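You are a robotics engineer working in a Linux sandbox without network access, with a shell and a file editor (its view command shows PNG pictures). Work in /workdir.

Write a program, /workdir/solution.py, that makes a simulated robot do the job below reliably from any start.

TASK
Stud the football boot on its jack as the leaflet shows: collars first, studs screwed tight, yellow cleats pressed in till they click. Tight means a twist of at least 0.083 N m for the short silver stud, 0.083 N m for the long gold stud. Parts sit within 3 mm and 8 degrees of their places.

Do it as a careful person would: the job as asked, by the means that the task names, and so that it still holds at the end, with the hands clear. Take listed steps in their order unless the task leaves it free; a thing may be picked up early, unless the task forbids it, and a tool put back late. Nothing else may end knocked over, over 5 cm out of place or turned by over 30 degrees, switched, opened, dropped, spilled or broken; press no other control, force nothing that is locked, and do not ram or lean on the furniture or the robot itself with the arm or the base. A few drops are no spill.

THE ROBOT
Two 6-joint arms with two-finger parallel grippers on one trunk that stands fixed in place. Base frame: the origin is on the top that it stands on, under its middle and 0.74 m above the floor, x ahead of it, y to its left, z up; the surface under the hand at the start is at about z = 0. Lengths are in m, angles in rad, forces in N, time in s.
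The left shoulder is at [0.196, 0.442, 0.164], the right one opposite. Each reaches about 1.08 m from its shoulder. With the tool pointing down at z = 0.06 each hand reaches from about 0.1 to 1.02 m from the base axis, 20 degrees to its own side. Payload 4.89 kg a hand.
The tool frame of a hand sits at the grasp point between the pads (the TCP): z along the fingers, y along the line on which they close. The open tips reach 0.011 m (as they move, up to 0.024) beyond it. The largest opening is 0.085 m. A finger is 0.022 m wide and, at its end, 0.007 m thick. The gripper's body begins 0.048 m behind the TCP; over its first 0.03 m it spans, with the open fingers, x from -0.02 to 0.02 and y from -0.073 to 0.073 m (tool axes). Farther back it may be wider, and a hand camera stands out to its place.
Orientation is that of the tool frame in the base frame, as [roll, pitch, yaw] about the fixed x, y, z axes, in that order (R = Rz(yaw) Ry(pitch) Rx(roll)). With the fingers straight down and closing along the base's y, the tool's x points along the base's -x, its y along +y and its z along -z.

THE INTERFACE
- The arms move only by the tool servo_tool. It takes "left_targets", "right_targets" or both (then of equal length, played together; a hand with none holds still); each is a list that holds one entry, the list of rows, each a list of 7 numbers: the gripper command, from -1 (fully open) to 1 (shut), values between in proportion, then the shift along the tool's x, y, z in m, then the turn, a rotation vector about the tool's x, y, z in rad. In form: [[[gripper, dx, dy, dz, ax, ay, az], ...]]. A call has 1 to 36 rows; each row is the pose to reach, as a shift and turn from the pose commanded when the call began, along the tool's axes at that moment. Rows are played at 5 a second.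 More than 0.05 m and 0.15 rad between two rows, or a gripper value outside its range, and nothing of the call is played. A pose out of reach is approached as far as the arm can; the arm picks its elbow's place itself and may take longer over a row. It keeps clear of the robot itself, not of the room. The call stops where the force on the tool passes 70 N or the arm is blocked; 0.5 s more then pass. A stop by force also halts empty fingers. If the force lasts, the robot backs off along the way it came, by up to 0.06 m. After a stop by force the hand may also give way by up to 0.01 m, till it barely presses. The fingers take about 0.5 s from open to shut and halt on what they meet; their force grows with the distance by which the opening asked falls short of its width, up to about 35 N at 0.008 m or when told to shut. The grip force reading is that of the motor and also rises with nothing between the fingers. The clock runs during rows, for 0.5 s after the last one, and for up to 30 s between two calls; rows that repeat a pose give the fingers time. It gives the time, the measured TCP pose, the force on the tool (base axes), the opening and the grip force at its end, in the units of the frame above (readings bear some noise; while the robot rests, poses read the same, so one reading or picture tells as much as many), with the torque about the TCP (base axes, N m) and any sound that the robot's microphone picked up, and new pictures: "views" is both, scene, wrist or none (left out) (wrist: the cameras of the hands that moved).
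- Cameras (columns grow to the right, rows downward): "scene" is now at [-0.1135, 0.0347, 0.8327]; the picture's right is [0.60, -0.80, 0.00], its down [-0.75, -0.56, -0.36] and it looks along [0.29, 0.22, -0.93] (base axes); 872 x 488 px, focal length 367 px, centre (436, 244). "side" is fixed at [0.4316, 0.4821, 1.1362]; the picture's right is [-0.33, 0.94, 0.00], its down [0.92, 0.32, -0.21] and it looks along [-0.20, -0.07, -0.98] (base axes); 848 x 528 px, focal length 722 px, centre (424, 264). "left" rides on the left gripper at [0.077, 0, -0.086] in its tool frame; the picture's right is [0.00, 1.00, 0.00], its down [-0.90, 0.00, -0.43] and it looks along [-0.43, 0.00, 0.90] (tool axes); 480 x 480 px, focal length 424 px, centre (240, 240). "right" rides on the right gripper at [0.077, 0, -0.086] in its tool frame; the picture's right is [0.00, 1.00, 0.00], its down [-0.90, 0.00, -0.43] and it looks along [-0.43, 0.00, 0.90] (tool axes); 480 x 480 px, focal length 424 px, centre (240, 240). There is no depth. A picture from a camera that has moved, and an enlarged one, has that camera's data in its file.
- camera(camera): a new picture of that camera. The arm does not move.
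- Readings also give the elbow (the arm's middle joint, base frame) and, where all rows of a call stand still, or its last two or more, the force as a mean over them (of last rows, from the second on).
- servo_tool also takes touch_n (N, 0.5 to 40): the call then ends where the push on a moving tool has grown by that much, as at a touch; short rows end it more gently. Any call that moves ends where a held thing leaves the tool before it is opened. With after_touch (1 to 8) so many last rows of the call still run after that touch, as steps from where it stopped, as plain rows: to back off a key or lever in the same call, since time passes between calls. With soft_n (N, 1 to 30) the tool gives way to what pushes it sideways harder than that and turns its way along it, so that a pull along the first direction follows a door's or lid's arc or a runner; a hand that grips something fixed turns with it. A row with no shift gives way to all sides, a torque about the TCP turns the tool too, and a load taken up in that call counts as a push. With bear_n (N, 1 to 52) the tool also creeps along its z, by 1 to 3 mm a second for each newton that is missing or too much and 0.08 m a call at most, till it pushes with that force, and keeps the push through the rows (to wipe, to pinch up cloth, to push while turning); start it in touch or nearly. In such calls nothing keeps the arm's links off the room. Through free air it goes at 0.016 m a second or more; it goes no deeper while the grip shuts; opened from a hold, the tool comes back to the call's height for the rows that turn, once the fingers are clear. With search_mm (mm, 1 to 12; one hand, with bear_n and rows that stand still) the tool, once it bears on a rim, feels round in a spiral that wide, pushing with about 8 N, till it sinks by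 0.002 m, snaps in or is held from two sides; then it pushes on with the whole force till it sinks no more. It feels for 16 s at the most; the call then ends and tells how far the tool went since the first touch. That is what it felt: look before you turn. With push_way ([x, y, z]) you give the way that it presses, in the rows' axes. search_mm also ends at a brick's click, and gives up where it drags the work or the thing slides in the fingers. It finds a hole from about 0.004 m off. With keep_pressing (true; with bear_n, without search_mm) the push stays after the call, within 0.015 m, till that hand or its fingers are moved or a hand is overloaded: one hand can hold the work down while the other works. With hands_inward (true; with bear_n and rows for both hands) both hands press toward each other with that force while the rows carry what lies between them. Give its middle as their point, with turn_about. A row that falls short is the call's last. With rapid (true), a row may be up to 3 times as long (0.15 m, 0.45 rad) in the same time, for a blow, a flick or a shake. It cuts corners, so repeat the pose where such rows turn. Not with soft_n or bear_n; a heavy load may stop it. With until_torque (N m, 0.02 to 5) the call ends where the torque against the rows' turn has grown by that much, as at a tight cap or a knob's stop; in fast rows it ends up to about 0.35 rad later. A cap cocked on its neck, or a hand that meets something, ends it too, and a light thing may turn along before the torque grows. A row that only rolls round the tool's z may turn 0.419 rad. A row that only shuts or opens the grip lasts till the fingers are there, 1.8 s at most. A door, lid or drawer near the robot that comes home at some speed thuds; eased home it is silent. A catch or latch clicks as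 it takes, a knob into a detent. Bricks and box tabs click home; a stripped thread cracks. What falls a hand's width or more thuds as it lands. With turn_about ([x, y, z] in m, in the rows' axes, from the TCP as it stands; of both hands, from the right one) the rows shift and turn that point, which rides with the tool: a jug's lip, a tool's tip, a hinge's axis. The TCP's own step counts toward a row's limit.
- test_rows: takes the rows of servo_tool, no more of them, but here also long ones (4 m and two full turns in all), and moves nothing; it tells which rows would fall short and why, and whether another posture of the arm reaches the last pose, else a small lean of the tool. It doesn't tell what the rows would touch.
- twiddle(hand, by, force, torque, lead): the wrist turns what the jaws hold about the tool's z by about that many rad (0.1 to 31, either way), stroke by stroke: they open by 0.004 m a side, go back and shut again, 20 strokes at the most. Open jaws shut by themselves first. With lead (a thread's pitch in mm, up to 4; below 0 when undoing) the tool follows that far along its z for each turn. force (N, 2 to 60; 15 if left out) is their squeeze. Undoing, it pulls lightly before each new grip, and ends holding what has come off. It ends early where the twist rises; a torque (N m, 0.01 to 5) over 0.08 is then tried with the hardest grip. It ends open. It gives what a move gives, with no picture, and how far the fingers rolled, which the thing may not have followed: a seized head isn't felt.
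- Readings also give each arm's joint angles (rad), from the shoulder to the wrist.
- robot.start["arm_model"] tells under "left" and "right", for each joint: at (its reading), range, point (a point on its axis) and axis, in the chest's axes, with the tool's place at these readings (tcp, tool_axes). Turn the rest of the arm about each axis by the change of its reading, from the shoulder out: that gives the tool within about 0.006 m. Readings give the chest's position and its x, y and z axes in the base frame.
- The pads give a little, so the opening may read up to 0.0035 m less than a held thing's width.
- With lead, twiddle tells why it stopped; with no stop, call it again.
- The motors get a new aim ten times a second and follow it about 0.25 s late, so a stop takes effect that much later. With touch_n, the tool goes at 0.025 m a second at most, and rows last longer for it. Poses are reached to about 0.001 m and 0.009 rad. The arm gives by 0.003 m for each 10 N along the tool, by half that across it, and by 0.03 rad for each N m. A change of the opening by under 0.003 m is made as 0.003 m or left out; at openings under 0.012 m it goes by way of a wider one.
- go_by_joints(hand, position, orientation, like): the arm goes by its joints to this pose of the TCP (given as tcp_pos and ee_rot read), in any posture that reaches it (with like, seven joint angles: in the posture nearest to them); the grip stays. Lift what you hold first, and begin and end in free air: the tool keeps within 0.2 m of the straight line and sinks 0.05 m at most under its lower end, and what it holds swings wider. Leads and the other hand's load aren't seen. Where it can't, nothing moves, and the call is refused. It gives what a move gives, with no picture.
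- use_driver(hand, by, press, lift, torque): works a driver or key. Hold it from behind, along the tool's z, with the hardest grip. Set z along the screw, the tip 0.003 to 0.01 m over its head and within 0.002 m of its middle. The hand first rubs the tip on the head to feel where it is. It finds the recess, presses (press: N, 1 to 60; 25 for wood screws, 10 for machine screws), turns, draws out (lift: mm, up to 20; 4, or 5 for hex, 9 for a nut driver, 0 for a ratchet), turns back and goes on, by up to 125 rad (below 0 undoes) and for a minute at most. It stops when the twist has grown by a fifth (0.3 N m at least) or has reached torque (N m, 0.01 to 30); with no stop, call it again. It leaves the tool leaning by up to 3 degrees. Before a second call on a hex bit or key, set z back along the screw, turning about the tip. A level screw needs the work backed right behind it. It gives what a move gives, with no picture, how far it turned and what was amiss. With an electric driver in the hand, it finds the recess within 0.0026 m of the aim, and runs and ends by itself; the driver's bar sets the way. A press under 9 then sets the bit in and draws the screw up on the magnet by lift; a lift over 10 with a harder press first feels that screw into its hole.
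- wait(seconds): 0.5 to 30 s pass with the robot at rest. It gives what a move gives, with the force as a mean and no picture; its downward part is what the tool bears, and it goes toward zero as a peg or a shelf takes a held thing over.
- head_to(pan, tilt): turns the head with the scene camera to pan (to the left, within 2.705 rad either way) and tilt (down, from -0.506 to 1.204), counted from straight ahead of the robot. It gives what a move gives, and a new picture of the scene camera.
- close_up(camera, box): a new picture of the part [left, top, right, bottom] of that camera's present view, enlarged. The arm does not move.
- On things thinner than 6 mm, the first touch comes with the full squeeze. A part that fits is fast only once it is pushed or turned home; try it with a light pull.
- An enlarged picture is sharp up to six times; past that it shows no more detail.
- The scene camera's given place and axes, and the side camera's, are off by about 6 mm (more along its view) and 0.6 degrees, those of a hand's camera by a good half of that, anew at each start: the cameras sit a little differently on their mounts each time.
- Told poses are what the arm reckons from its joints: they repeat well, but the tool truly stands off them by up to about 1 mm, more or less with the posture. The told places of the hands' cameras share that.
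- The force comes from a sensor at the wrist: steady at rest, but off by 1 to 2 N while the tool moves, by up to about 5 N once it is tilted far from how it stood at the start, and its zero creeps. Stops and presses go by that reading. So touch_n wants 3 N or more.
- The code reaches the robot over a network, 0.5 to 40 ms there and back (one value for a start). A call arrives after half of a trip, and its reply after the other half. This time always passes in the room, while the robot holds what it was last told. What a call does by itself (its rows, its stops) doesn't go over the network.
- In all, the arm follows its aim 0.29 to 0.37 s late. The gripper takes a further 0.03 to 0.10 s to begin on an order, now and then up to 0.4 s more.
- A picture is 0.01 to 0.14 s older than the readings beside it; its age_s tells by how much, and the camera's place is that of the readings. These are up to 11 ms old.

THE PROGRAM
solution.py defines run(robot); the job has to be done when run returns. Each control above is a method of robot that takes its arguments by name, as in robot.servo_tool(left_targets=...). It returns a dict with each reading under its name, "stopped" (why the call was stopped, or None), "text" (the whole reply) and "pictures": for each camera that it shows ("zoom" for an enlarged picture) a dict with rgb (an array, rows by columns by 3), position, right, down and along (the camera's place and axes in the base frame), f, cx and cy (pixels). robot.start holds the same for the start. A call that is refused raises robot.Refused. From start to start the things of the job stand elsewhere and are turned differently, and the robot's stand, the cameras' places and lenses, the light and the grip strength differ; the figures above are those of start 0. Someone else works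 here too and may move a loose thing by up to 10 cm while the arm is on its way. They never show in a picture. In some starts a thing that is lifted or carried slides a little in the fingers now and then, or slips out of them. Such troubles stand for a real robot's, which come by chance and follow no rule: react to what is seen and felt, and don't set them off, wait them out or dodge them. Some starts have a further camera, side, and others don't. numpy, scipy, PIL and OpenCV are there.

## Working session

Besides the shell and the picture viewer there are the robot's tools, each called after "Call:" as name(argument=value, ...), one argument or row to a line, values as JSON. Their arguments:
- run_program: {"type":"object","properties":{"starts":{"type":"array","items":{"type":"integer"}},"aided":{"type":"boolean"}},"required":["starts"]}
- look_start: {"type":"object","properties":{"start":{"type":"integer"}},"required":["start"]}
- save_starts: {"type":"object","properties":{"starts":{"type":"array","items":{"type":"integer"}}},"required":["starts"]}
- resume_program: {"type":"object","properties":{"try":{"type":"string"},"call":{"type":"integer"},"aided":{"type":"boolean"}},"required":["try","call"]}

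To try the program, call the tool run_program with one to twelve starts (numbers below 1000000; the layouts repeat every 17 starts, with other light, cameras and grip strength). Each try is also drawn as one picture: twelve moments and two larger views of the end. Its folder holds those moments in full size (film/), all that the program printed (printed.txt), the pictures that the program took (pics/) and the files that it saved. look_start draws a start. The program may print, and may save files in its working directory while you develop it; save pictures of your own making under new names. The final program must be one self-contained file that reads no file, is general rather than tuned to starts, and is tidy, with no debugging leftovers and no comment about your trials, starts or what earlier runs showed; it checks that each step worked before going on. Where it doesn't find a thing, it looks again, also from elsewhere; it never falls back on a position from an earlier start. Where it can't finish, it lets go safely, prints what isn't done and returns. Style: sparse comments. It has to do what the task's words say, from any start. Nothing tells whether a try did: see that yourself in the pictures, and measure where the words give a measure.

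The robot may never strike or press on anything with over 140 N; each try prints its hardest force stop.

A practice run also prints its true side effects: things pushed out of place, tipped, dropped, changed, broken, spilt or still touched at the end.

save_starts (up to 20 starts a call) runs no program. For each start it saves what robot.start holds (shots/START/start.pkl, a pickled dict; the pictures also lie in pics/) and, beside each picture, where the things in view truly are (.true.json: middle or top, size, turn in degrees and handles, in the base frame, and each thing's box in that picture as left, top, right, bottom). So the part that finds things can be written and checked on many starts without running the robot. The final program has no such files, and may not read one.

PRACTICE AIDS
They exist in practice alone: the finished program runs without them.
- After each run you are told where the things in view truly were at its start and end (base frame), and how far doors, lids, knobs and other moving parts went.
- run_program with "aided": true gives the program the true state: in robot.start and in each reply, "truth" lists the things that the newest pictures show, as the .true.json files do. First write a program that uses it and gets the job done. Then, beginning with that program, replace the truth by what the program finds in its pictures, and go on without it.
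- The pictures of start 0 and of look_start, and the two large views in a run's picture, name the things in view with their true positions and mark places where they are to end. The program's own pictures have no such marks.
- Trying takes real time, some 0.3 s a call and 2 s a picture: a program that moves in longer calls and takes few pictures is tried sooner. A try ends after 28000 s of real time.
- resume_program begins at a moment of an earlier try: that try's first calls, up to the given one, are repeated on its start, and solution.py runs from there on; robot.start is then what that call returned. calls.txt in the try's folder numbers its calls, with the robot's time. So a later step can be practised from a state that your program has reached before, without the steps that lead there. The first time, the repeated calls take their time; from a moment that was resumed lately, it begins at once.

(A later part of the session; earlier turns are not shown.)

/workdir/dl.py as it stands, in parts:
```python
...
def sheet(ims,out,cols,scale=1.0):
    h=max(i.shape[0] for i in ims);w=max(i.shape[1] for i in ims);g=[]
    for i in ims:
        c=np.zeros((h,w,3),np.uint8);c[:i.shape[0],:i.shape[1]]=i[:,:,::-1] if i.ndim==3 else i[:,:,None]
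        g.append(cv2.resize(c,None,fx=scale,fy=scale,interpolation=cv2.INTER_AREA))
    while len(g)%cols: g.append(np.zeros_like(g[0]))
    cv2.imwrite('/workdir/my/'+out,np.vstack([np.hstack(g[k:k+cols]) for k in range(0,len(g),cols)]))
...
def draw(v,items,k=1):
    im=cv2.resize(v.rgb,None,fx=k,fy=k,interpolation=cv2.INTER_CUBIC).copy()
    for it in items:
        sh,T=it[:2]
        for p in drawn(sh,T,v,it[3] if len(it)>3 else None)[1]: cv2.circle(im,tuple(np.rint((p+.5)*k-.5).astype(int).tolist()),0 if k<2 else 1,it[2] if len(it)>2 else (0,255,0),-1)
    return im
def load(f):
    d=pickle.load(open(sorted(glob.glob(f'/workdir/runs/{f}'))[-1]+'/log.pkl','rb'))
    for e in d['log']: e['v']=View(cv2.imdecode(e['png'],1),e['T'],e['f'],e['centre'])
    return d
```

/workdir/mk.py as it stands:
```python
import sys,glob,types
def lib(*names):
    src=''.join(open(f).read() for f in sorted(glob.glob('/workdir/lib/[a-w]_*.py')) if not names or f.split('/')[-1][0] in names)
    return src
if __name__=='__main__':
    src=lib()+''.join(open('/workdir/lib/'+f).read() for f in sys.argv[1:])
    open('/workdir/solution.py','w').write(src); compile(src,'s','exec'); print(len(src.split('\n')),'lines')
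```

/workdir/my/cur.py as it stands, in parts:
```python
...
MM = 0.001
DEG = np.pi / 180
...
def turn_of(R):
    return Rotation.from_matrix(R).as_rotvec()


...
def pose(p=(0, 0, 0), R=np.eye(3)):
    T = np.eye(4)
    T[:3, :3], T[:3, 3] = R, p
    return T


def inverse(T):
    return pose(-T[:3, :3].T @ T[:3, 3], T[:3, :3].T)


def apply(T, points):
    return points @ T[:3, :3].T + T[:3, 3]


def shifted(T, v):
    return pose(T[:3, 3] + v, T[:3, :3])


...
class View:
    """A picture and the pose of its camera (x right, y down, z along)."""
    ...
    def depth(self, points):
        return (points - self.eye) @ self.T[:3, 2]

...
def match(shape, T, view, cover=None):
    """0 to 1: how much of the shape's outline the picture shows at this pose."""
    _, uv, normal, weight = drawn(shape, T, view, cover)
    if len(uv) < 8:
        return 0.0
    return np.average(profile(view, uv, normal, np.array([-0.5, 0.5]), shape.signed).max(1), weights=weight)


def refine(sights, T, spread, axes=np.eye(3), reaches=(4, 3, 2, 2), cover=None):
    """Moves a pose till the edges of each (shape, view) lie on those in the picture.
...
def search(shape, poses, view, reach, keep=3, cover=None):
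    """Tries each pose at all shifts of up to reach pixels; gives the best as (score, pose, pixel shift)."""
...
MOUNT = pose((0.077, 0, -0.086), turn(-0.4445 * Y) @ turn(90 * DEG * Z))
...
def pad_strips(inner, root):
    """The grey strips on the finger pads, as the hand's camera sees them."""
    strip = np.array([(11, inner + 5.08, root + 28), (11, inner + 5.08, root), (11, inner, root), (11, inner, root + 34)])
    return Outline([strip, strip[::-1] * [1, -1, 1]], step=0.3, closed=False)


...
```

Call:
run_program(
  starts=[0,1,2,3,4,5,6,7,8],
  aided=true,
)

```text
start 0: the program ran to its end; ended at 62 s after 73 calls; force stops 0; side effects: none; picture: runs/015_start0/film.png
truly, at the start (base frame, m): red stud collar middle [0.286, 0.404, 0.016], turned -81.0 degrees; red stud collar middle [0.306, 0.453, 0.012], turned -93.0 degrees; red stud collar middle [0.285, 0.49, 0.02], turned -90.0 degrees; red stud collar middle [0.345, 0.39, 0.02], turned -90.0 degrees; red stud collar middle [0.345, 0.44, 0.02], turned -90.0 degrees; red stud collar middle [0.345, 0.49, 0.02], turned -90.0 degrees; short silver stud middle [0.235, 0.091, 0.006], turned 105.0 degrees; short silver stud middle [0.136, -0.002, 0.006], turned -148.0 degrees; short silver stud middle [0.468, -0.047, 0.006], turned 132.0 degrees; short silver stud middle [0.461, 0.07, 0.006], turned -128.0 degrees; long gold stud middle [0.184, -0.067, 0.006], turned 13.0 degrees; long gold stud middle [0.269, 0.183, 0.006], turned -58.0 degrees; yellow cleat middle [0.304, 0.138, 0.004], turned -119.0 degrees; yellow cleat middle [0.418, 0.098, 0.004], turned -178.0 degrees; leaflet middle [0.589, 0.199, 0.133], turned -90.0 degrees
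truly, at the end (base frame, m): red stud collar middle [0.286, 0.404, 0.016], turned -81.0 degrees; red stud collar middle [0.306, 0.453, 0.012], turned -93.0 degrees; red stud collar middle [0.285, 0.49, 0.02], turned -90.0 degrees; red stud collar middle [0.345, 0.39, 0.02], turned -90.0 degrees; red stud collar middle [0.345, 0.44, 0.02], turned -90.0 degrees; red stud collar middle [0.345, 0.49, 0.02], turned -90.0 degrees; short silver stud middle [0.235, 0.091, 0.006], turned 105.0 degrees; short silver stud middle [0.136, -0.002, 0.006], turned -148.0 degrees; short silver stud middle [0.468, -0.047, 0.006], turned 132.0 degrees; short silver stud middle [0.461, 0.07, 0.006], turned -128.0 degrees; long gold stud middle [0.184, -0.067, 0.006], turned 13.0 degrees; long gold stud middle [0.269, 0.183, 0.006], turned -58.0 degrees; yellow cleat middle [0.304, 0.138, 0.004], turned -119.0 degrees; yellow cleat middle [0.418, 0.098, 0.004], turned -178.0 degrees; red sanding sleeve middle [0.275, -0.67, 0.03], turned -90.0 degrees
no route right [ 0.25 -0.74  0.45]
calibrated 0.85 calibrated 0.87 0

start 1: the program ran to its end; ended at 69 s after 74 calls; force stops 0; side effects: none; picture: runs/015_start1/film.png
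truly, at the start (base frame, m): red stud collar middle [0.335, 0.44, 0.02], turned -90.0 degrees; red stud collar middle [0.344, 0.475, 0.012], turned -87.0 degrees; red stud collar middle [0.335, 0.54, 0.02], turned -90.0 degrees; red stud collar middle [0.395, 0.44, 0.02], turned -90.0 degrees; red stud collar middle [0.395, 0.49, 0.02], turned -90.0 degrees; red stud collar middle [0.378, 0.538, 0.012], turned -100.0 degrees; short silver stud middle [0.249, 0.316, 0.006], turned 136.0 degrees; short silver stud middle [0.197, 0.023, 0.006], turned 56.0 degrees; short silver stud middle [0.456, -0.128, 0.006], turned -2.0 degrees; short silver stud middle [0.16, -0.037, 0.006], turned -94.0 degrees; long gold stud middle [0.272, 0.266, 0.006], turned 172.0 degrees; long gold stud middle [0.209, 0.162, 0.006], turned 48.0 degrees; yellow cleat middle [0.498, 0.207, 0.004], turned -109.0 degrees; yellow cleat middle [0.376, 0.135, 0.004], turned 146.0 degrees; leaflet middle [0.635, 0.234, 0.133], turned -90.0 degrees; small brush wheel middle [0.395, -0.205, 0.017], turned -90.0 degrees
truly, at the end (base frame, m): red stud collar middle [0.335, 0.44, 0.02], turned -90.0 degrees; red stud collar middle [0.344, 0.475, 0.012], turned -87.0 degrees; red stud collar middle [0.335, 0.54, 0.02], turned -90.0 degrees; red stud collar middle [0.395, 0.44, 0.02], turned -90.0 degrees; red stud collar middle [0.395, 0.49, 0.02], turned -90.0 degrees; red stud collar middle [0.378, 0.538, 0.012], turned -100.0 degrees; short silver stud middle [0.249, 0.316, 0.006], turned 136.0 degrees; short silver stud middle [0.197, 0.023, 0.006], turned 56.0 degrees; short silver stud middle [0.456, -0.128, 0.006], turned -2.0 degrees; short silver stud middle [0.16, -0.037, 0.006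], turned -94.0 degrees; long gold stud middle [0.272, 0.266, 0.006], turned 172.0 degrees; long gold stud middle [0.209, 0.162, 0.006], turned 48.0 degrees; yellow cleat middle [0.498, 0.207, 0.004], turned -109.0 degrees; yellow cleat middle [0.376, 0.135, 0.004], turned 146.0 degrees; red sanding sleeve middle [0.325, -0.62, 0.03], turned -90.0 degrees
calibrated 0.81 calibrated 0.79 0

start 2: the program ran to its end; ended at 69 s after 74 calls; force stops 0; side effects: none; picture: runs/015_start2/film.png
truly, at the start (base frame, m): red stud collar middle [0.285, 0.44, 0.02], turned -90.0 degrees; red stud collar middle [0.298, 0.496, 0.016], turned -93.0 degrees; red stud collar middle [0.304, 0.542, 0.012], turned -92.0 degrees; red stud collar middle [0.345, 0.44, 0.02], turned -90.0 degrees; red stud collar middle [0.346, 0.489, 0.02], turned -83.0 degrees; red stud collar middle [0.342, 0.525, 0.016], turned -95.0 degrees; short silver stud middle [0.2, 0.079, 0.006], turned 95.0 degrees; short silver stud middle [0.206, 0.228, 0.006], turned -37.0 degrees; short silver stud middle [0.088, 0.008, 0.006], turned 117.0 degrees; short silver stud middle [0.22, 0.015, 0.006], turned 134.0 degrees; long gold stud middle [0.326, 0.132, 0.006], turned 68.0 degrees; long gold stud middle [0.399, -0.113, 0.006], turned -61.0 degrees; yellow cleat middle [0.464, -0.086, 0.004], turned -174.0 degrees; yellow cleat middle [0.415, 0.178, 0.004], turned 32.0 degrees; leaflet middle [0.591, 0.242, 0.133], turned -89.0 degrees; small brush wheel middle [0.345, -0.205, 0.017], turned -90.0 degrees
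truly, at the end (base frame, m): red stud collar middle [0.285, 0.44, 0.02], turned -90.0 degrees; red stud collar middle [0.298, 0.496, 0.016], turned -93.0 degrees; red stud collar middle [0.304, 0.542, 0.012], turned -92.0 degrees; red stud collar middle [0.345, 0.44, 0.02], turned -90.0 degrees; red stud collar middle [0.346, 0.489, 0.02], turned -83.0 degrees; red stud collar middle [0.342, 0.525, 0.016], turned -95.0 degrees; short silver stud middle [0.2, 0.079, 0.006], turned 95.0 degrees; short silver stud middle [0.206, 0.228, 0.006], turned -37.0 degrees; short silver stud middle [0.088, 0.008, 0.006], turned 117.0 degrees; short silver stud middle [0.22, 0.015, 0.006], turned 134.0 degrees; long gold stud middle [0.326, 0.132, 0.006], turned 68.0 degrees; long gold stud middle [0.399, -0.113, 0.006], turned -61.0 degrees; yellow cleat middle [0.464, -0.086, 0.004], turned -174.0 degrees; yellow cleat middle [0.415, 0.178, 0.004], turned 32.0 degrees; red sanding sleeve middle [0.275, -0.62, 0.03], turned -90.0 degrees
calibrated 0.81 calibrated 0.77 0

start 3: the program ran to its end; ended at 71 s after 74 calls; force stops 0; side effects: none; picture: runs/015_start3/film.png
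truly, at the start (base frame, m): red stud collar middle [0.285, 0.19, 0.02], turned -90.0 degrees; red stud collar middle [0.284, 0.241, 0.02], turned -86.0 degrees; red stud collar middle [0.285, 0.29, 0.02], turned -90.0 degrees; red stud collar middle [0.328, 0.186, 0.012], turned -87.0 degrees; red stud collar middle [0.326, 0.234, 0.012], turned -81.0 degrees; red stud collar middle [0.342, 0.277, 0.016], turned -83.0 degrees; short silver stud middle [0.534, -0.278, 0.006], turned -20.0 degrees; short silver stud middle [0.188, -0.171, 0.006], turned -130.0 degrees; short silver stud middle [0.23, 0.014, 0.006], turned -121.0 degrees; long gold stud middle [0.347, -0.381, 0.006], turned 13.0 degrees; long gold stud middle [0.273, -0.044, 0.006], turned -86.0 degrees; yellow cleat middle [0.25, -0.135, 0.004], turned -47.0 degrees; yellow cleat middle [0.436, -0.045, 0.004], turned -164.0 degrees; leaflet middle [0.588, 0.019, 0.133], turned -88.0 degrees
truly, at the end (base frame, m): red stud collar middle [0.285, 0.19, 0.02], turned -90.0 degrees; red stud collar middle [0.284, 0.241, 0.02], turned -86.0 degrees; red stud collar middle [0.285, 0.29, 0.02], turned -90.0 degrees; red stud collar middle [0.328, 0.186, 0.012], turned -87.0 degrees; red stud collar middle [0.326, 0.234, 0.012], turned -81.0 degrees; red stud collar middle [0.342, 0.277, 0.016], turned -83.0 degrees; short silver stud middle [0.102, -0.193, 0.006], turned -121.0 degrees; short silver stud middle [0.534, -0.278, 0.006], turned -20.0 degrees; short silver stud middle [0.188, -0.171, 0.006], turned -130.0 degrees; short silver stud middle [0.23, 0.014, 0.006], turned -121.0 degrees; long gold stud middle [0.347, -0.381, 0.006], turned 13.0 degrees; long gold stud middle [0.273, -0.044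, 0.006], turned -86.0 degrees; yellow cleat middle [0.25, -0.135, 0.004], turned -47.0 degrees; yellow cleat middle [0.436, -0.045, 0.004], turned -164.0 degrees; red sanding sleeve middle [0.275, -0.87, 0.03], turned -90.0 degrees
calibrated 0.86 calibrated 0.83 0

start 4: the program ran to its end; ended at 68 s after 74 calls; force stops 0; side effects: none; picture: runs/015_start4/film.png
truly, at the start (base frame, m): red stud collar middle [0.335, 0.24, 0.02], turned -90.0 degrees; red stud collar middle [0.336, 0.29, 0.02], turned -86.0 degrees; red stud collar middle [0.351, 0.34, 0.015], turned -85.0 degrees; red stud collar middle [0.372, 0.247, 0.012], turned -107.0 degrees; red stud collar middle [0.395, 0.29, 0.02], turned -90.0 degrees; red stud collar middle [0.395, 0.34, 0.02], turned -90.0 degrees; short silver stud middle [0.256, -0.21, 0.006], turned 65.0 degrees; short silver stud middle [0.243, 0.053, 0.006], turned -64.0 degrees; short silver stud middle [0.308, -0.042, 0.006], turned -49.0 degrees; short silver stud middle [0.551, -0.177, 0.006], turned -169.0 degrees; long gold stud middle [0.19, 0.082, 0.006], turned 112.0 degrees; long gold stud middle [0.53, -0.226, 0.006], turned -8.0 degrees; yellow cleat middle [0.584, -0.267, 0.004], turned -77.0 degrees; yellow cleat middle [0.471, -0.033, 0.004], turned 162.0 degrees; leaflet middle [0.619, 0.067, 0.133], turned -91.0 degrees; small brush wheel middle [0.395, -0.405, 0.017], turned -90.0 degrees
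truly, at the end (base frame, m): red stud collar middle [0.335, 0.24, 0.02], turned -90.0 degrees; red stud collar middle [0.336, 0.29, 0.02], turned -86.0 degrees; red stud collar middle [0.351, 0.34, 0.015], turned -85.0 degrees; red stud collar middle [0.372, 0.247, 0.012], turned -107.0 degrees; red stud collar middle [0.395, 0.29, 0.02], turned -90.0 degrees; red stud collar middle [0.395, 0.34, 0.02], turned -90.0 degrees; short silver stud middle [0.256, -0.21, 0.006], turned 65.0 degrees; short silver stud middle [0.243, 0.053, 0.006], turned -64.0 degrees; short silver stud middle [0.308, -0.042, 0.006], turned -49.0 degrees; short silver stud middle [0.551, -0.177, 0.006], turned -169.0 degrees; long gold stud middle [0.19, 0.082, 0.006], turned 112.0 degrees; long gold stud middle [0.53, -0.226, 0.006], turned -8.0 degrees; yellow cleat middle [0.584, -0.267, 0.004], turned -77.0 degrees; red sanding sleeve middle [0.325, -0.82, 0.03], turned -90.0 degrees
calibrated 0.07 calibrated 0.84 0

start 5: the program ran to its end; ended at 69 s after 74 calls; force stops 0; side effects: none; picture: runs/015_start5/film.png
truly, at the start (base frame, m): red stud collar middle [0.299, 0.492, 0.016], turned -88.0 degrees; red stud collar middle [0.306, 0.536, 0.012], turned -99.0 degrees; red stud collar middle [0.281, 0.576, 0.016], turned -84.0 degrees; red stud collar middle [0.345, 0.49, 0.02], turned -90.0 degrees; red stud collar middle [0.345, 0.54, 0.02], turned -90.0 degrees; red stud collar middle [0.345, 0.59, 0.02], turned -90.0 degrees; short silver stud middle [0.233, 0.265, 0.006], turned -7.0 degrees; short silver stud middle [0.464, -0.033, 0.006], turned -120.0 degrees; short silver stud middle [0.51, 0.062, 0.006], turned -178.0 degrees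; short silver stud middle [0.443, 0.187, 0.006], turned -139.0 degrees; long gold stud middle [0.113, 0.045, 0.006], turned -173.0 degrees; long gold stud middle [0.409, 0.235, 0.006], turned -12.0 degrees; yellow cleat middle [0.397, 0.186, 0.004], turned 17.0 degrees; yellow cleat middle [0.455, 0.299, 0.004], turned 95.0 degrees; small brush wheel middle [0.345, -0.155, 0.017], turned -90.0 degrees
truly, at the end (base frame, m): red stud collar middle [0.299, 0.492, 0.016], turned -88.0 degrees; red stud collar middle [0.306, 0.536, 0.012], turned -99.0 degrees; red stud collar middle [0.281, 0.576, 0.016], turned -84.0 degrees; red stud collar middle [0.345, 0.49, 0.02], turned -90.0 degrees; red stud collar middle [0.345, 0.54, 0.02], turned -90.0 degrees; red stud collar middle [0.345, 0.59, 0.02], turned -90.0 degrees; short silver stud middle [0.233, 0.265, 0.006], turned -7.0 degrees; short silver stud middle [0.464, -0.033, 0.006], turned -120.0 degrees; short silver stud middle [0.51, 0.062, 0.006], turned -178.0 degrees; short silver stud middle [0.443, 0.187, 0.006], turned -139.0 degrees; long gold stud middle [0.113, 0.045, 0.006], turned -173.0 degrees; long gold stud middle [0.409, 0.235, 0.006], turned -12.0 degrees; yellow cleat middle [0.397, 0.186, 0.004], turned 17.0 degrees; yellow cleat middle [0.455, 0.299, 0.004], turned 95.0 degrees
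calibrated 0.80 calibrated 0.87 0

start 6: the program ran to its end; ended at 69 s after 74 calls; force stops 0; side effects: none; picture: runs/015_start6/film.png
truly, at the start (base frame, m): red stud collar middle [0.306, 0.404, 0.012], turned -92.0 degrees; red stud collar middle [0.308, 0.452, 0.012], turned -97.0 degrees; red stud collar middle [0.306, 0.491, 0.012], turned -83.0 degrees; red stud collar middle [0.345, 0.39, 0.02], turned -90.0 degrees; red stud collar middle [0.345, 0.44, 0.02], turned -90.0 degrees; red stud collar middle [0.345, 0.49, 0.02], turned -90.0 degrees; short silver stud middle [0.286, 0.098, 0.006], turned 74.0 degrees; short silver stud middle [0.239, 0.127, 0.006], turned -64.0 degrees; short silver stud middle [0.135, 0.005, 0.006], turned -78.0 degrees; short silver stud middle [0.208, 0.061, 0.006], turned -43.0 degrees; long gold stud middle [0.403, 0.092, 0.006], turned -122.0 degrees; long gold stud middle [0.588, -0.049, 0.006], turned -27.0 degrees; yellow cleat middle [0.45, 0.034, 0.004], turned 79.0 degrees; yellow cleat middle [0.366, -0.156, 0.004], turned -46.0 degrees; leaflet middle [0.59, 0.219, 0.133], turned -89.0 degrees
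truly, at the end (base frame, m): red stud collar middle [0.306, 0.404, 0.012], turned -92.0 degrees; red stud collar middle [0.308, 0.452, 0.012], turned -97.0 degrees; red stud collar middle [0.306, 0.491, 0.012], turned -83.0 degrees; red stud collar middle [0.345, 0.39, 0.02], turned -90.0 degrees; red stud collar middle [0.345, 0.44, 0.02], turned -90.0 degrees; red stud collar middle [0.345, 0.49, 0.02], turned -90.0 degrees; short silver stud middle [0.286, 0.098, 0.006], turned 74.0 degrees; short silver stud middle [0.239, 0.127, 0.006], turned -64.0 degrees; short silver stud middle [0.135, 0.005, 0.006], turned -78.0 degrees; short silver stud middle [0.208, 0.061, 0.006], turned -43.0 degrees; long gold stud middle [0.403, 0.092, 0.006], turned -122.0 degrees; long gold stud middle [0.588, -0.049, 0.006], turned -27.0 degrees; yellow cleat middle [0.45, 0.034, 0.004], turned 79.0 degrees; yellow cleat middle [0.366, -0.156, 0.004], turned -46.0 degrees; red sanding sleeve middle [0.275, -0.67, 0.03], turned -90.0 degrees
calibrated 0.66 calibrated 0.84 0

start 7: the program ran to its end; ended at 71 s after 74 calls; force stops 0; side effects: none; picture: runs/015_start7/film.png
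truly, at the start (base frame, m): red stud collar middle [0.285, 0.19, 0.02], turned -90.0 degrees; red stud collar middle [0.299, 0.235, 0.016], turned -125.0 degrees; red stud collar middle [0.305, 0.289, 0.012], turned -87.0 degrees; red stud collar middle [0.345, 0.19, 0.02], turned -90.0 degrees; red stud collar middle [0.345, 0.24, 0.02], turned -90.0 degrees; red stud collar middle [0.345, 0.29, 0.02], turned -90.0 degrees; short silver stud middle [0.212, -0.116, 0.006], turned 57.0 degrees; short silver stud middle [0.423, -0.424, 0.006], turned -72.0 degrees; short silver stud middle [0.188, -0.344, 0.006], turned -48.0 degrees; short silver stud middle [0.215, 0.014, 0.006], turned 163.0 degrees; long gold stud middle [0.125, -0.154, 0.006], turned -24.0 degrees; long gold stud middle [0.547, -0.272, 0.006], turned 92.0 degrees; yellow cleat middle [0.467, -0.204, 0.004], turned -136.0 degrees; yellow cleat middle [0.302, -0.113, 0.004], turned -85.0 degrees; leaflet middle [0.564, 0.096, 0.133], turned -93.0 degrees
truly, at the end (base frame, m): red stud collar middle [0.285, 0.19, 0.02], turned -90.0 degrees; red stud collar middle [0.299, 0.235, 0.016], turned -125.0 degrees; red stud collar middle [0.305, 0.289, 0.012], turned -87.0 degrees; red stud collar middle [0.345, 0.19, 0.02], turned -90.0 degrees; red stud collar middle [0.345, 0.24, 0.02], turned -90.0 degrees; red stud collar middle [0.345, 0.29, 0.02], turned -90.0 degrees; short silver stud middle [0.212, -0.116, 0.006], turned 57.0 degrees; short silver stud middle [0.423, -0.424, 0.006], turned -72.0 degrees; short silver stud middle [0.188, -0.344, 0.006], turned -48.0 degrees; short silver stud middle [0.215, 0.014, 0.006], turned 163.0 degrees; long gold stud middle [0.125, -0.154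, 0.006], turned -24.0 degrees; long gold stud middle [0.547, -0.272, 0.006], turned 92.0 degrees; yellow cleat middle [0.467, -0.204, 0.004], turned -136.0 degrees; yellow cleat middle [0.302, -0.113, 0.004], turned -85.0 degrees; red sanding sleeve middle [0.275, -0.87, 0.03], turned -90.0 degrees
calibrated 0.74 calibrated 0.69 0

start 8: the program ran to its end; ended at 65 s after 73 calls; force stops 0; side effects: none; picture: runs/015_start8/film.png
truly, at the start (base frame, m): red stud collar middle [0.332, 0.354, 0.016], turned -95.0 degrees; red stud collar middle [0.335, 0.39, 0.02], turned -90.0 degrees; red stud collar middle [0.348, 0.442, 0.016], turned -90.0 degrees; red stud collar middle [0.395, 0.34, 0.02], turned -90.0 degrees; red stud collar middle [0.376, 0.383, 0.012], turned -73.0 degrees; red stud collar middle [0.395, 0.44, 0.02], turned -90.0 degrees; short silver stud middle [0.209, 0.091, 0.006], turned 10.0 degrees; short silver stud middle [0.283, -0.237, 0.006], turned -43.0 degrees; short silver stud middle [0.275, -0.195, 0.006], turned 87.0 degrees; short silver stud middle [0.355, -0.189, 0.006], turned -107.0 degrees; long gold stud middle [0.223, -0.173, 0.006], turned 8.0 degrees; long gold stud middle [0.511, -0.194, 0.006], turned 165.0 degrees; yellow cleat middle [0.542, -0.016, 0.004], turned 115.0 degrees; yellow cleat middle [0.619, -0.067, 0.004], turned 152.0 degrees; leaflet middle [0.586, 0.238, 0.133], turned -97.0 degrees
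truly, at the end (base frame, m): red stud collar middle [0.332, 0.354, 0.016], turned -95.0 degrees; red stud collar middle [0.335, 0.39, 0.02], turned -90.0 degrees; red stud collar middle [0.348, 0.442, 0.016], turned -90.0 degrees; red stud collar middle [0.395, 0.34, 0.02], turned -90.0 degrees; red stud collar middle [0.376, 0.383, 0.012], turned -73.0 degrees; red stud collar middle [0.395, 0.44, 0.02], turned -90.0 degrees; short silver stud middle [0.209, 0.091, 0.006], turned 10.0 degrees; short silver stud middle [0.283, -0.237, 0.006], turned -43.0 degrees; short silver stud middle [0.275, -0.195, 0.006], turned 87.0 degrees; short silver stud middle [0.355, -0.189, 0.006], turned -107.0 degrees; long gold stud middle [0.223, -0.173, 0.006], turned 8.0 degrees; long gold stud middle [0.511, -0.194, 0.006], turned 165.0 degrees; yellow cleat middle [0.542, -0.016, 0.004], turned 115.0 degrees; yellow cleat middle [0.619, -0.067, 0.004], turned 152.0 degrees; red sanding sleeve middle [0.325, -0.72, 0.03], turned -90.0 degrees
no route right [ 0.25 -0.74  0.45]
calibrated 0.86 calibrated 0.05 0
```

Call:
run_program(
  starts=[9,10,11,12,13,14,15,16],
  aided=true,
)

```text
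start 9: the program ran to its end; ended at 67 s after 74 calls; force stops 0; side effects: none; picture: runs/016_start9/film.png
truly, at the start (base frame, m): red stud collar middle [0.355, 0.395, 0.012], turned -85.0 degrees; red stud collar middle [0.335, 0.44, 0.02], turned -90.0 degrees; red stud collar middle [0.353, 0.48, 0.012], turned -86.0 degrees; red stud collar middle [0.395, 0.39, 0.02], turned -90.0 degrees; red stud collar middle [0.399, 0.453, 0.016], turned -90.0 degrees; red stud collar middle [0.395, 0.49, 0.02], turned -90.0 degrees; short silver stud middle [0.34, 0.17, 0.006], turned 163.0 degrees; short silver stud middle [0.205, -0.118, 0.006], turned 141.0 degrees; short silver stud middle [0.57, -0.094, 0.006], turned 176.0 degrees; short silver stud middle [0.209, -0.005, 0.006], turned 76.0 degrees; long gold stud middle [0.507, -0.156, 0.006], turned 1.0 degrees; long gold stud middle [0.466, 0.098, 0.006], turned -119.0 degrees; yellow cleat middle [0.512, -0.106, 0.004], turned -35.0 degrees; yellow cleat middle [0.503, -0.055, 0.004], turned 25.0 degrees; leaflet middle [0.621, 0.192, 0.133], turned -94.0 degrees; small brush wheel middle [0.395, -0.255, 0.017], turned -90.0 degrees
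truly, at the end (base frame, m): red stud collar middle [0.355, 0.395, 0.012], turned -85.0 degrees; red stud collar middle [0.335, 0.44, 0.02], turned -90.0 degrees; red stud collar middle [0.353, 0.48, 0.012], turned -86.0 degrees; red stud collar middle [0.395, 0.39, 0.02], turned -90.0 degrees; red stud collar middle [0.399, 0.453, 0.016], turned -90.0 degrees; red stud collar middle [0.395, 0.49, 0.02], turned -90.0 degrees; short silver stud middle [0.34, 0.17, 0.006], turned 163.0 degrees; short silver stud middle [0.205, -0.118, 0.006], turned 141.0 degrees; short silver stud middle [0.57, -0.094, 0.006], turned 176.0 degrees; short silver stud middle [0.209, -0.005, 0.006], turned 76.0 degrees; long gold stud middle [0.507, -0.156, 0.006], turned 1.0 degrees; long gold stud middle [0.466, 0.098, 0.006], turned -119.0 degrees; yellow cleat middle [0.512, -0.106, 0.004], turned -35.0 degrees; yellow cleat middle [0.503, -0.055, 0.004], turned 25.0 degrees; red sanding sleeve middle [0.325, -0.67, 0.03], turned -90.0 degrees
calibrated 0.78 calibrated 0.85 0

start 10: the program ran to its end; ended at 67 s after 74 calls; force stops 0; side effects: none; picture: runs/016_start10/film.png
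truly, at the start (base frame, m): red stud collar middle [0.335, 0.49, 0.02], turned -90.0 degrees; red stud collar middle [0.349, 0.541, 0.016], turned -88.0 degrees; red stud collar middle [0.352, 0.585, 0.012], turned -91.0 degrees; red stud collar middle [0.397, 0.503, 0.016], turned -85.0 degrees; red stud collar middle [0.395, 0.538, 0.02], turned -88.0 degrees; red stud collar middle [0.393, 0.576, 0.016], turned -94.0 degrees; short silver stud middle [0.273, 0.409, 0.006], turned 66.0 degrees; short silver stud middle [0.632, 0.055, 0.006], turned -31.0 degrees; short silver stud middle [0.469, -0.064, 0.006], turned -113.0 degrees; short silver stud middle [0.282, 0.258, 0.006], turned -120.0 degrees; long gold stud middle [0.386, -0.072, 0.006], turned -139.0 degrees; long gold stud middle [0.597, 0.003, 0.006], turned -36.0 degrees; yellow cleat middle [0.578, 0.1, 0.004], turned 150.0 degrees; yellow cleat middle [0.455, 0.035, 0.019], turned -90.0 degrees; small brush wheel middle [0.395, -0.155, 0.017], turned -90.0 degrees; steel flange middle [0.275, -0.18, 0.004], turned -90.0 degrees
truly, at the end (base frame, m): red stud collar middle [0.335, 0.49, 0.02], turned -90.0 degrees; red stud collar middle [0.349, 0.541, 0.016], turned -88.0 degrees; red stud collar middle [0.352, 0.585, 0.012], turned -91.0 degrees; red stud collar middle [0.397, 0.503, 0.016], turned -85.0 degrees; red stud collar middle [0.395, 0.538, 0.02], turned -88.0 degrees; red stud collar middle [0.393, 0.576, 0.016], turned -94.0 degrees; short silver stud middle [0.273, 0.409, 0.006], turned 66.0 degrees; short silver stud middle [0.632, 0.055, 0.006], turned -31.0 degrees; short silver stud middle [0.469, -0.064, 0.006], turned -113.0 degrees; short silver stud middle [0.282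, 0.258, 0.006], turned -120.0 degrees; long gold stud middle [0.386, -0.072, 0.006], turned -139.0 degrees; long gold stud middle [0.597, 0.003, 0.006], turned -36.0 degrees; yellow cleat middle [0.578, 0.1, 0.004], turned 150.0 degrees; yellow cleat middle [0.455, 0.035, 0.019], turned -90.0 degrees
calibrated 0.86 calibrated 0.89 0

start 11: the program ran to its end; ended at 63 s after 73 calls; force stops 0; side effects: none; picture: runs/016_start11/film.png
truly, at the start (base frame, m): red stud collar middle [0.339, 0.505, 0.015], turned -89.0 degrees; red stud collar middle [0.335, 0.54, 0.02], turned -90.0 degrees; red stud collar middle [0.335, 0.59, 0.02], turned -90.0 degrees; red stud collar middle [0.383, 0.504, 0.012], turned -81.0 degrees; red stud collar middle [0.395, 0.54, 0.02], turned -90.0 degrees; red stud collar middle [0.38, 0.579, 0.012], turned -95.0 degrees; short silver stud middle [0.288, -0.075, 0.006], turned -146.0 degrees; short silver stud middle [0.501, 0.265, 0.006], turned -65.0 degrees; short silver stud middle [0.161, 0.181, 0.006], turned -4.0 degrees; short silver stud middle [0.294, 0.343, 0.006], turned -19.0 degrees; long gold stud middle [0.583, 0.019, 0.006], turned 147.0 degrees; long gold stud middle [0.207, 0.065, 0.006], turned 88.0 degrees; yellow cleat middle [0.595, 0.089, 0.004], turned 57.0 degrees; yellow cleat middle [0.505, 0.081, 0.004], turned -49.0 degrees; small brush wheel middle [0.395, -0.155, 0.017], turned -90.0 degrees; rubber drum middle [0.465, -0.28, 0.03], turned -90.0 degrees
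truly, at the end (base frame, m): red stud collar middle [0.339, 0.505, 0.015], turned -89.0 degrees; red stud collar middle [0.335, 0.54, 0.02], turned -90.0 degrees; red stud collar middle [0.335, 0.59, 0.02], turned -90.0 degrees; red stud collar middle [0.383, 0.504, 0.012], turned -81.0 degrees; red stud collar middle [0.395, 0.54, 0.02], turned -90.0 degrees; red stud collar middle [0.38, 0.579, 0.012], turned -95.0 degrees; short silver stud middle [0.288, -0.075, 0.006], turned -146.0 degrees; short silver stud middle [0.501, 0.265, 0.006], turned -65.0 degrees; short silver stud middle [0.161, 0.181, 0.006], turned -4.0 degrees; short silver stud middle [0.294, 0.343, 0.006], turned -19.0 degrees; long gold stud middle [0.583, 0.019, 0.006], turned 147.0 degrees; long gold stud middle [0.207, 0.065, 0.006], turned 88.0 degrees; yellow cleat middle [0.595, 0.089, 0.004], turned 57.0 degrees; yellow cleat middle [0.505, 0.081, 0.004], turned -49.0 degrees
no route right [ 0.25 -0.74  0.45]
calibrated 0.83 calibrated 0.81 0

start 12: the program ran to its end; ended at 63 s after 73 calls; force stops 0; side effects: none; picture: runs/016_start12/film.png
truly, at the start (base frame, m): red stud collar middle [0.235, 0.34, 0.02], turned -90.0 degrees; red stud collar middle [0.234, 0.391, 0.02], turned -89.0 degrees; red stud collar middle [0.235, 0.44, 0.02], turned -90.0 degrees; red stud collar middle [0.295, 0.34, 0.02], turned -90.0 degrees; red stud collar middle [0.276, 0.391, 0.012], turned -87.0 degrees; red stud collar middle [0.295, 0.44, 0.02], turned -90.0 degrees; short silver stud middle [0.394, 0.182, 0.006], turned -113.0 degrees; short silver stud middle [0.043, -0.095, 0.006], turned -16.0 degrees; short silver stud middle [0.443, -0.17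, 0.006], turned 12.0 degrees; short silver stud middle [0.09, -0.201, 0.006], turned 67.0 degrees; long gold stud middle [0.519, -0.093, 0.006], turned -85.0 degrees; long gold stud middle [0.377, 0.095, 0.006], turned -173.0 degrees; yellow cleat middle [0.451, -0.122, 0.004], turned 131.0 degrees; yellow cleat middle [0.374, 0.037, 0.004], turned 29.0 degrees; leaflet middle [0.531, 0.152, 0.133], turned -89.0 degrees
truly, at the end (base frame, m): red stud collar middle [0.235, 0.34, 0.02], turned -90.0 degrees; red stud collar middle [0.234, 0.391, 0.02], turned -89.0 degrees; red stud collar middle [0.235, 0.44, 0.02], turned -90.0 degrees; red stud collar middle [0.295, 0.34, 0.02], turned -90.0 degrees; red stud collar middle [0.276, 0.391, 0.012], turned -87.0 degrees; red stud collar middle [0.295, 0.44, 0.02], turned -90.0 degrees; short silver stud middle [0.394, 0.182, 0.006], turned -113.0 degrees; short silver stud middle [0.043, -0.095, 0.006], turned -16.0 degrees; short silver stud middle [0.443, -0.17, 0.006], turned 12.0 degrees; short silver stud middle [0.09, -0.201, 0.006], turned 67.0 degrees; long gold stud middle [0.377, 0.095, 0.006], turned -173.0 degrees; yellow cleat middle [0.451, -0.122, 0.004], turned 131.0 degrees; yellow cleat middle [0.374, 0.037, 0.004], turned 29.0 degrees; red sanding sleeve middle [0.225, -0.72, 0.03], turned -90.0 degrees; worn sanding sleeve middle [0.365, -0.71, 0.03], turned -90.0 degrees
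no route right [ 0.25 -0.74  0.45]
calibrated 0.52 calibrated 0.82 0

start 13: the program ran to its end; ended at 67 s after 74 calls; force stops 0; side effects: none; picture: runs/016_start13/film.png
truly, at the start (base frame, m): red stud collar middle [0.337, 0.304, 0.016], turned -93.0 degrees; red stud collar middle [0.335, 0.34, 0.02], turned -90.0 degrees; red stud collar middle [0.35, 0.392, 0.016], turned -84.0 degrees; red stud collar middle [0.378, 0.291, 0.012], turned -93.0 degrees; red stud collar middle [0.382, 0.341, 0.016], turned -98.0 degrees; red stud collar middle [0.395, 0.39, 0.02], turned -90.0 degrees; short silver stud middle [0.274, -0.182, 0.006], turned 167.0 degrees; short silver stud middle [0.261, 0.077, 0.006], turned -151.0 degrees; short silver stud middle [0.282, 0.123, 0.006], turned 129.0 degrees; short silver stud middle [0.395, -0.27, 0.006], turned -53.0 degrees; long gold stud middle [0.349, 0.03, 0.006], turned 26.0 degrees; long gold stud middle [0.217, -0.231, 0.006], turned 72.0 degrees; yellow cleat middle [0.516, 0.009, 0.004], turned 36.0 degrees; yellow cleat middle [0.481, 0.065, 0.004], turned -88.0 degrees; leaflet middle [0.639, 0.1, 0.133], turned -90.0 degrees; small brush wheel middle [0.395, -0.355, 0.017], turned -90.0 degrees
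truly, at the end (base frame, m): red stud collar middle [0.337, 0.304, 0.016], turned -93.0 degrees; red stud collar middle [0.335, 0.34, 0.02], turned -90.0 degrees; red stud collar middle [0.35, 0.392, 0.016], turned -84.0 degrees; red stud collar middle [0.378, 0.291, 0.012], turned -93.0 degrees; red stud collar middle [0.382, 0.341, 0.016], turned -98.0 degrees; red stud collar middle [0.395, 0.39, 0.02], turned -90.0 degrees; short silver stud middle [0.274, -0.182, 0.006], turned 167.0 degrees; short silver stud middle [0.261, 0.077, 0.006], turned -151.0 degrees; short silver stud middle [0.282, 0.123, 0.006], turned 129.0 degrees; short silver stud middle [0.395, -0.27, 0.006], turned -53.0 degrees; long gold stud middle [0.349, 0.03, 0.006], turned 26.0 degrees; long gold stud middle [0.217, -0.231, 0.006], turned 72.0 degrees; yellow cleat middle [0.516, 0.009, 0.004], turned 36.0 degrees; yellow cleat middle [0.481, 0.065, 0.004], turned -88.0 degrees; red sanding sleeve middle [0.325, -0.77, 0.03], turned -90.0 degrees
calibrated 0.80 calibrated 0.82 0

start 14: the program ran to its end; ended at 62 s after 73 calls; force stops 0; side effects: none; picture: runs/016_start14/film.png
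truly, at the start (base frame, m): red stud collar middle [0.235, 0.34, 0.02], turned -90.0 degrees; red stud collar middle [0.249, 0.376, 0.012], turned -86.0 degrees; red stud collar middle [0.251, 0.42, 0.012], turned -89.0 degrees; red stud collar middle [0.295, 0.34, 0.02], turned -90.0 degrees; red stud collar middle [0.295, 0.39, 0.02], turned -90.0 degrees; red stud collar middle [0.295, 0.44, 0.02], turned -90.0 degrees; short silver stud middle [0.246, 0.04, 0.006], turned -75.0 degrees; short silver stud middle [0.086, -0.193, 0.006], turned -148.0 degrees; short silver stud middle [0.568, -0.108, 0.006], turned 180.0 degrees; short silver stud middle [0.142, 0.034, 0.006], turned -162.0 degrees; long gold stud middle [0.203, 0.169, 0.006], turned -93.0 degrees; long gold stud middle [0.351, 0.042, 0.006], turned 159.0 degrees; yellow cleat middle [0.371, 0.14, 0.004], turned -165.0 degrees; yellow cleat middle [0.407, 0.013, 0.004], turned -179.0 degrees; leaflet middle [0.543, 0.151, 0.133], turned -89.0 degrees
truly, at the end (base frame, m): red stud collar middle [0.235, 0.34, 0.02], turned -90.0 degrees; red stud collar middle [0.249, 0.376, 0.012], turned -86.0 degrees; red stud collar middle [0.251, 0.42, 0.012], turned -89.0 degrees; red stud collar middle [0.295, 0.34, 0.02], turned -90.0 degrees; red stud collar middle [0.295, 0.39, 0.02], turned -90.0 degrees; red stud collar middle [0.295, 0.44, 0.02], turned -90.0 degrees; short silver stud middle [0.246, 0.04, 0.006], turned -75.0 degrees; short silver stud middle [0.086, -0.193, 0.006], turned -148.0 degrees; short silver stud middle [0.568, -0.108, 0.006], turned 180.0 degrees; short silver stud middle [0.142, 0.034, 0.006], turned -162.0 degrees; long gold stud middle [0.203, 0.169, 0.006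], turned -93.0 degrees; long gold stud middle [0.351, 0.042, 0.006], turned 159.0 degrees; yellow cleat middle [0.371, 0.14, 0.004], turned -165.0 degrees; yellow cleat middle [0.407, 0.013, 0.004], turned -179.0 degrees; red sanding sleeve middle [0.225, -0.72, 0.03], turned -90.0 degrees; worn sanding sleeve middle [0.365, -0.71, 0.03], turned -90.0 degrees
no route right [ 0.25 -0.74  0.45]
calibrated 0.86 calibrated 0.87 0

start 15: the program ran to its end; ended at 64 s after 73 calls; force stops 0; side effects: none; picture: runs/016_start15/film.png
truly, at the start (base frame, m): red stud collar middle [0.352, 0.293, 0.012], turned -84.0 degrees; red stud collar middle [0.335, 0.34, 0.02], turned -90.0 degrees; red stud collar middle [0.348, 0.39, 0.016], turned -89.0 degrees; red stud collar middle [0.395, 0.29, 0.02], turned -90.0 degrees; red stud collar middle [0.379, 0.352, 0.012], turned -96.0 degrees; red stud collar middle [0.395, 0.39, 0.02], turned -90.0 degrees; short silver stud middle [0.263, -0.178, 0.006], turned 78.0 degrees; short silver stud middle [0.239, 0.079, 0.006], turned 27.0 degrees; short silver stud middle [0.568, -0.262, 0.006], turned 133.0 degrees; short silver stud middle [0.612, -0.046, 0.006], turned 16.0 degrees; long gold stud middle [0.269, -0.051, 0.006], turned -85.0 degrees; long gold stud middle [0.407, -0.251, 0.006], turned -91.0 degrees; yellow cleat middle [0.634, -0.088, 0.004], turned -47.0 degrees; yellow cleat middle [0.524, -0.058, 0.004], turned 148.0 degrees; leaflet middle [0.597, 0.225, 0.133], turned -88.0 degrees; small brush wheel middle [0.395, -0.355, 0.017], turned -90.0 degrees
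truly, at the end (base frame, m): red stud collar middle [0.352, 0.293, 0.012], turned -84.0 degrees; red stud collar middle [0.335, 0.34, 0.02], turned -90.0 degrees; red stud collar middle [0.348, 0.39, 0.016], turned -89.0 degrees; red stud collar middle [0.395, 0.29, 0.02], turned -90.0 degrees; red stud collar middle [0.379, 0.352, 0.012], turned -96.0 degrees; red stud collar middle [0.395, 0.39, 0.02], turned -90.0 degrees; short silver stud middle [0.263, -0.178, 0.006], turned 78.0 degrees; short silver stud middle [0.239, 0.079, 0.006], turned 27.0 degrees; short silver stud middle [0.568, -0.262, 0.006], turned 133.0 degrees; short silver stud middle [0.612, -0.046, 0.006], turned 16.0 degrees; long gold stud middle [0.269, -0.051, 0.006], turned -85.0 degrees; long gold stud middle [0.407, -0.251, 0.006], turned -91.0 degrees; yellow cleat middle [0.634, -0.088, 0.004], turned -47.0 degrees; yellow cleat middle [0.524, -0.058, 0.004], turned 148.0 degrees; red sanding sleeve middle [0.325, -0.77, 0.03], turned -90.0 degrees
no route right [ 0.25 -0.74  0.45]
calibrated 0.45 calibrated 0.50 0

start 16: the program ran to its end; ended at 67 s after 74 calls; force stops 0; side effects: none; picture: runs/016_start16/film.png
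truly, at the start (base frame, m): red stud collar middle [0.335, 0.44, 0.02], turned -90.0 degrees; red stud collar middle [0.335, 0.49, 0.02], turned -90.0 degrees; red stud collar middle [0.351, 0.527, 0.012], turned -88.0 degrees; red stud collar middle [0.395, 0.441, 0.02], turned -86.0 degrees; red stud collar middle [0.376, 0.487, 0.012], turned -116.0 degrees; red stud collar middle [0.395, 0.54, 0.02], turned -90.0 degrees; short silver stud middle [0.429, -0.095, 0.006], turned 116.0 degrees; short silver stud middle [0.228, -0.001, 0.006], turned 82.0 degrees; short silver stud middle [0.303, -0.113, 0.006], turned 37.0 degrees; short silver stud middle [0.319, 0.213, 0.006], turned 54.0 degrees; long gold stud middle [0.183, -0.053, 0.006], turned -178.0 degrees; long gold stud middle [0.22, 0.052, 0.006], turned -54.0 degrees; yellow cleat middle [0.442, 0.126, 0.004], turned 60.0 degrees; yellow cleat middle [0.49, 0.2, 0.004], turned -166.0 degrees; small brush wheel middle [0.395, -0.205, 0.017], turned -90.0 degrees
truly, at the end (base frame, m): red stud collar middle [0.335, 0.44, 0.02], turned -90.0 degrees; red stud collar middle [0.335, 0.49, 0.02], turned -90.0 degrees; red stud collar middle [0.351, 0.527, 0.012], turned -88.0 degrees; red stud collar middle [0.395, 0.441, 0.02], turned -86.0 degrees; red stud collar middle [0.376, 0.487, 0.012], turned -116.0 degrees; red stud collar middle [0.395, 0.54, 0.02], turned -90.0 degrees; short silver stud middle [0.429, -0.095, 0.006], turned 116.0 degrees; short silver stud middle [0.228, -0.001, 0.006], turned 82.0 degrees; short silver stud middle [0.303, -0.113, 0.006], turned 37.0 degrees; short silver stud middle [0.319, 0.213, 0.006], turned 54.0 degrees; long gold stud middle [0.183, -0.053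, 0.006], turned -178.0 degrees; long gold stud middle [0.22, 0.052, 0.006], turned -54.0 degrees; yellow cleat middle [0.49, 0.2, 0.004], turned -166.0 degrees; red sanding sleeve middle [0.325, -0.62, 0.03], turned -90.0 degrees
calibrated 0.82 calibrated 0.86 0
```

```bash
cd /workdir && python3 - <<'EOF'
from dl import *
ims=[]
for s,h in ((4,'right'),(8,'left'),(12,'right'),(15,'right')):
    d=load(f'01[56]_start{s}'); ims+=[e['v'].rgb for e in d['log'] if e['tag']=='finger' and e['hand']==h]
sheet(ims,'a.png',8,.42)
print(d['truth'][-1])
EOF
```

```text
{'name': 'leaflet', 'centre': [0.597, 0.225, 0.133], 'size': [0.42, 0.193, 0.265], 'yaw': -88.0, 'tilt': 0, 'foot_top_z': [0.0, 0.265]}
```

View /workdir/my/a.png

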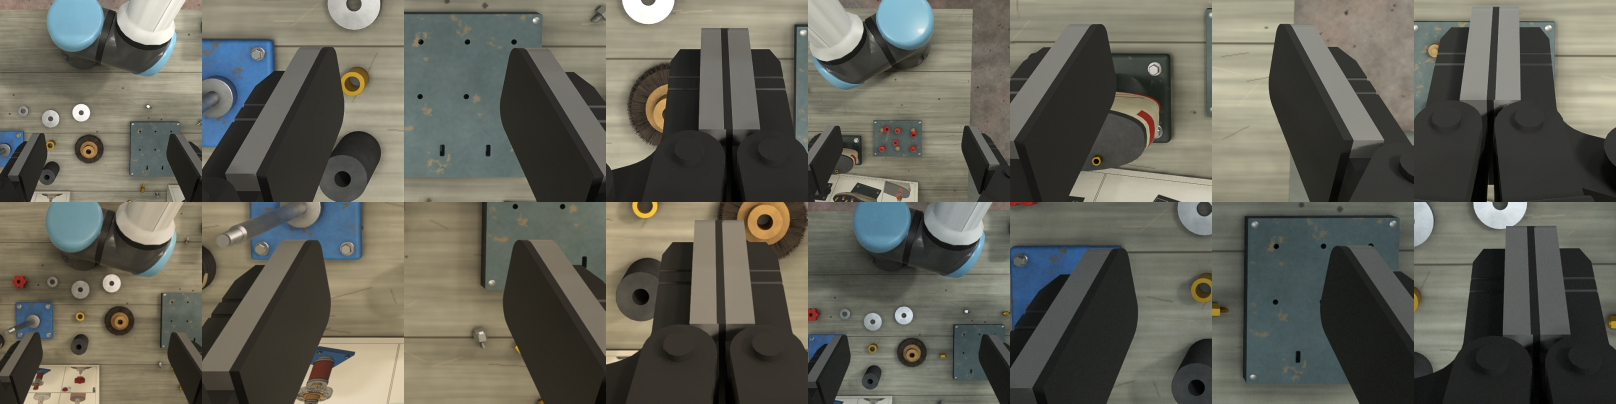

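```bash
cd /workdir && cat > cal.py <<'EOF'
from dl import *
import time
def fit_mount(views):
    wide, shut, spread = pad_strips(44.3, -26.3), pad_strips(0.77, -13.3), [5 * MM] * 3 + [0.01] * 3
    view,a,b,c=[View(v.rgb,MOUNT,v.f,v.centre) for v in views]
    sights=[(wide,a),(wide,b)]; closed=(shut,c); out=[]
    for sc, T, shift in search(wide, [pose(view.T[:3, 2] * k * MM) for k in range(-16, 17, 2)], view, 55, keep=5):
        T = shifted(T, view.T[:3, :2] @ shift * view.depth(apply(T, wide.points.mean(0))) / view.f)
        T = refine([(wide, view)], T, spread, reaches=(6, 4, 3, 2))
        T = refine(sights, T, spread, reaches=(6, 4, 3, 2, 2))
        T = max((T @ pose(z * MM * Z) for z in np.arange(-16, 16, 0.3)), key=lambda P: sum(match(shape, P, seen) for shape, seen in (*sights, closed)))
        T = refine([closed], T, [0, 0, 2 * MM, 0, 0, 0], reaches=(4, 3, 2))
        out.append((sc,[match(shape, T, seen) for shape, seen in (*sights, closed)],T))
    return out
if __name__=='__main__':
  for s in range(17):
    d=load(f'01[56]_start{s}')
    for h in ('right','left'):
        E=[e['v'] for e in d['log'] if e['tag']=='finger' and e['hand']==h]; o=fit_mount(E)
        b=max(o,key=lambda x:sum(x[1])); m=inverse(b[2])@MOUNT
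        if min(b[1])<.75 or min(o[0][1])<.75: print(s,h[0],'%.2f'%o[0][0],np.round(o[0][1],2),np.round(b[1],2),((m[:3,3]-MOUNT[:3,3])/MM).round(1),(turn_of(b[2][:3,:3])/DEG).round(2))
EOF
time python3 cal.py
```

```text
4 r 0.83 [0.95 0.94 0.06] [0.95 0.93 0.08] [-2.6 -2.4 30.5] [-0.31  0.18  1.87]
6 r 0.91 [0.94 0.93 0.66] [0.94 0.93 0.66] [-3.7 -0.1  7.4] [-0.1   0.04  0.17]
7 r 0.79 [0.89 0.93 0.75] [0.89 0.93 0.75] [-1.8  2.2  2.3] [-0.3  -0.49  0.18]
7 l 0.76 [0.89 0.91 0.69] [0.89 0.91 0.73] [-3.6 -3.3 -2.4] [ 0.27 -0.01  0.22]
8 r 0.76 [0.71 0.89 0.09] [0.93 0.92 0.86] [ 0.   2.8 -7.4] [ 0.25  0.29 -0.09]
8 l 0.84 [0.89 0.91 0.05] [0.91 0.91 0.89] [ 0.2  4.4 -5.6] [0.13 0.31 0.  ]
12 r 0.79 [0.91 0.92 0.51] [0.91 0.92 0.52] [-1.3 -2.5  1.4] [-0.31  0.08  0.03]
15 r 0.72 [0.88 0.93 0.09] [0.91 0.92 0.45] [-2.1 -3.5  4.3] [-0.04 -0.12 -0.21]
15 l 0.86 [0.87 0.91 0.5 ] [0.9  0.91 0.8 ] [-3.1 -0.7 -0.2] [-0.19  0.22  0.13]
real	0m28.253s
user	0m32.571s
sys	0m0.607s
```

```bash
cd /workdir && python3 - <<'EOF'
from cal import *
ims=[];wide, shut = pad_strips(44.3, -26.3), pad_strips(0.77, -13.3)
for s,h in ((4,'right'),(12,'right'),(15,'right')):
    d=load(f'01[56]_start{s}'); E=[e['v'] for e in d['log'] if e['tag']=='finger' and e['hand']==h]
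    T=max(fit_mount(E),key=lambda x:sum(x[1]))[2]
    V=[View(v.rgb,MOUNT,v.f,v.centre) for v in E]
    ims+=[draw(V[1],[(wide,T)]),draw(V[2],[(wide,T)]),draw(V[3],[(shut,T)])]
sheet(ims,'a.png',3,.8)
EOF
```

```text
(no output)
```

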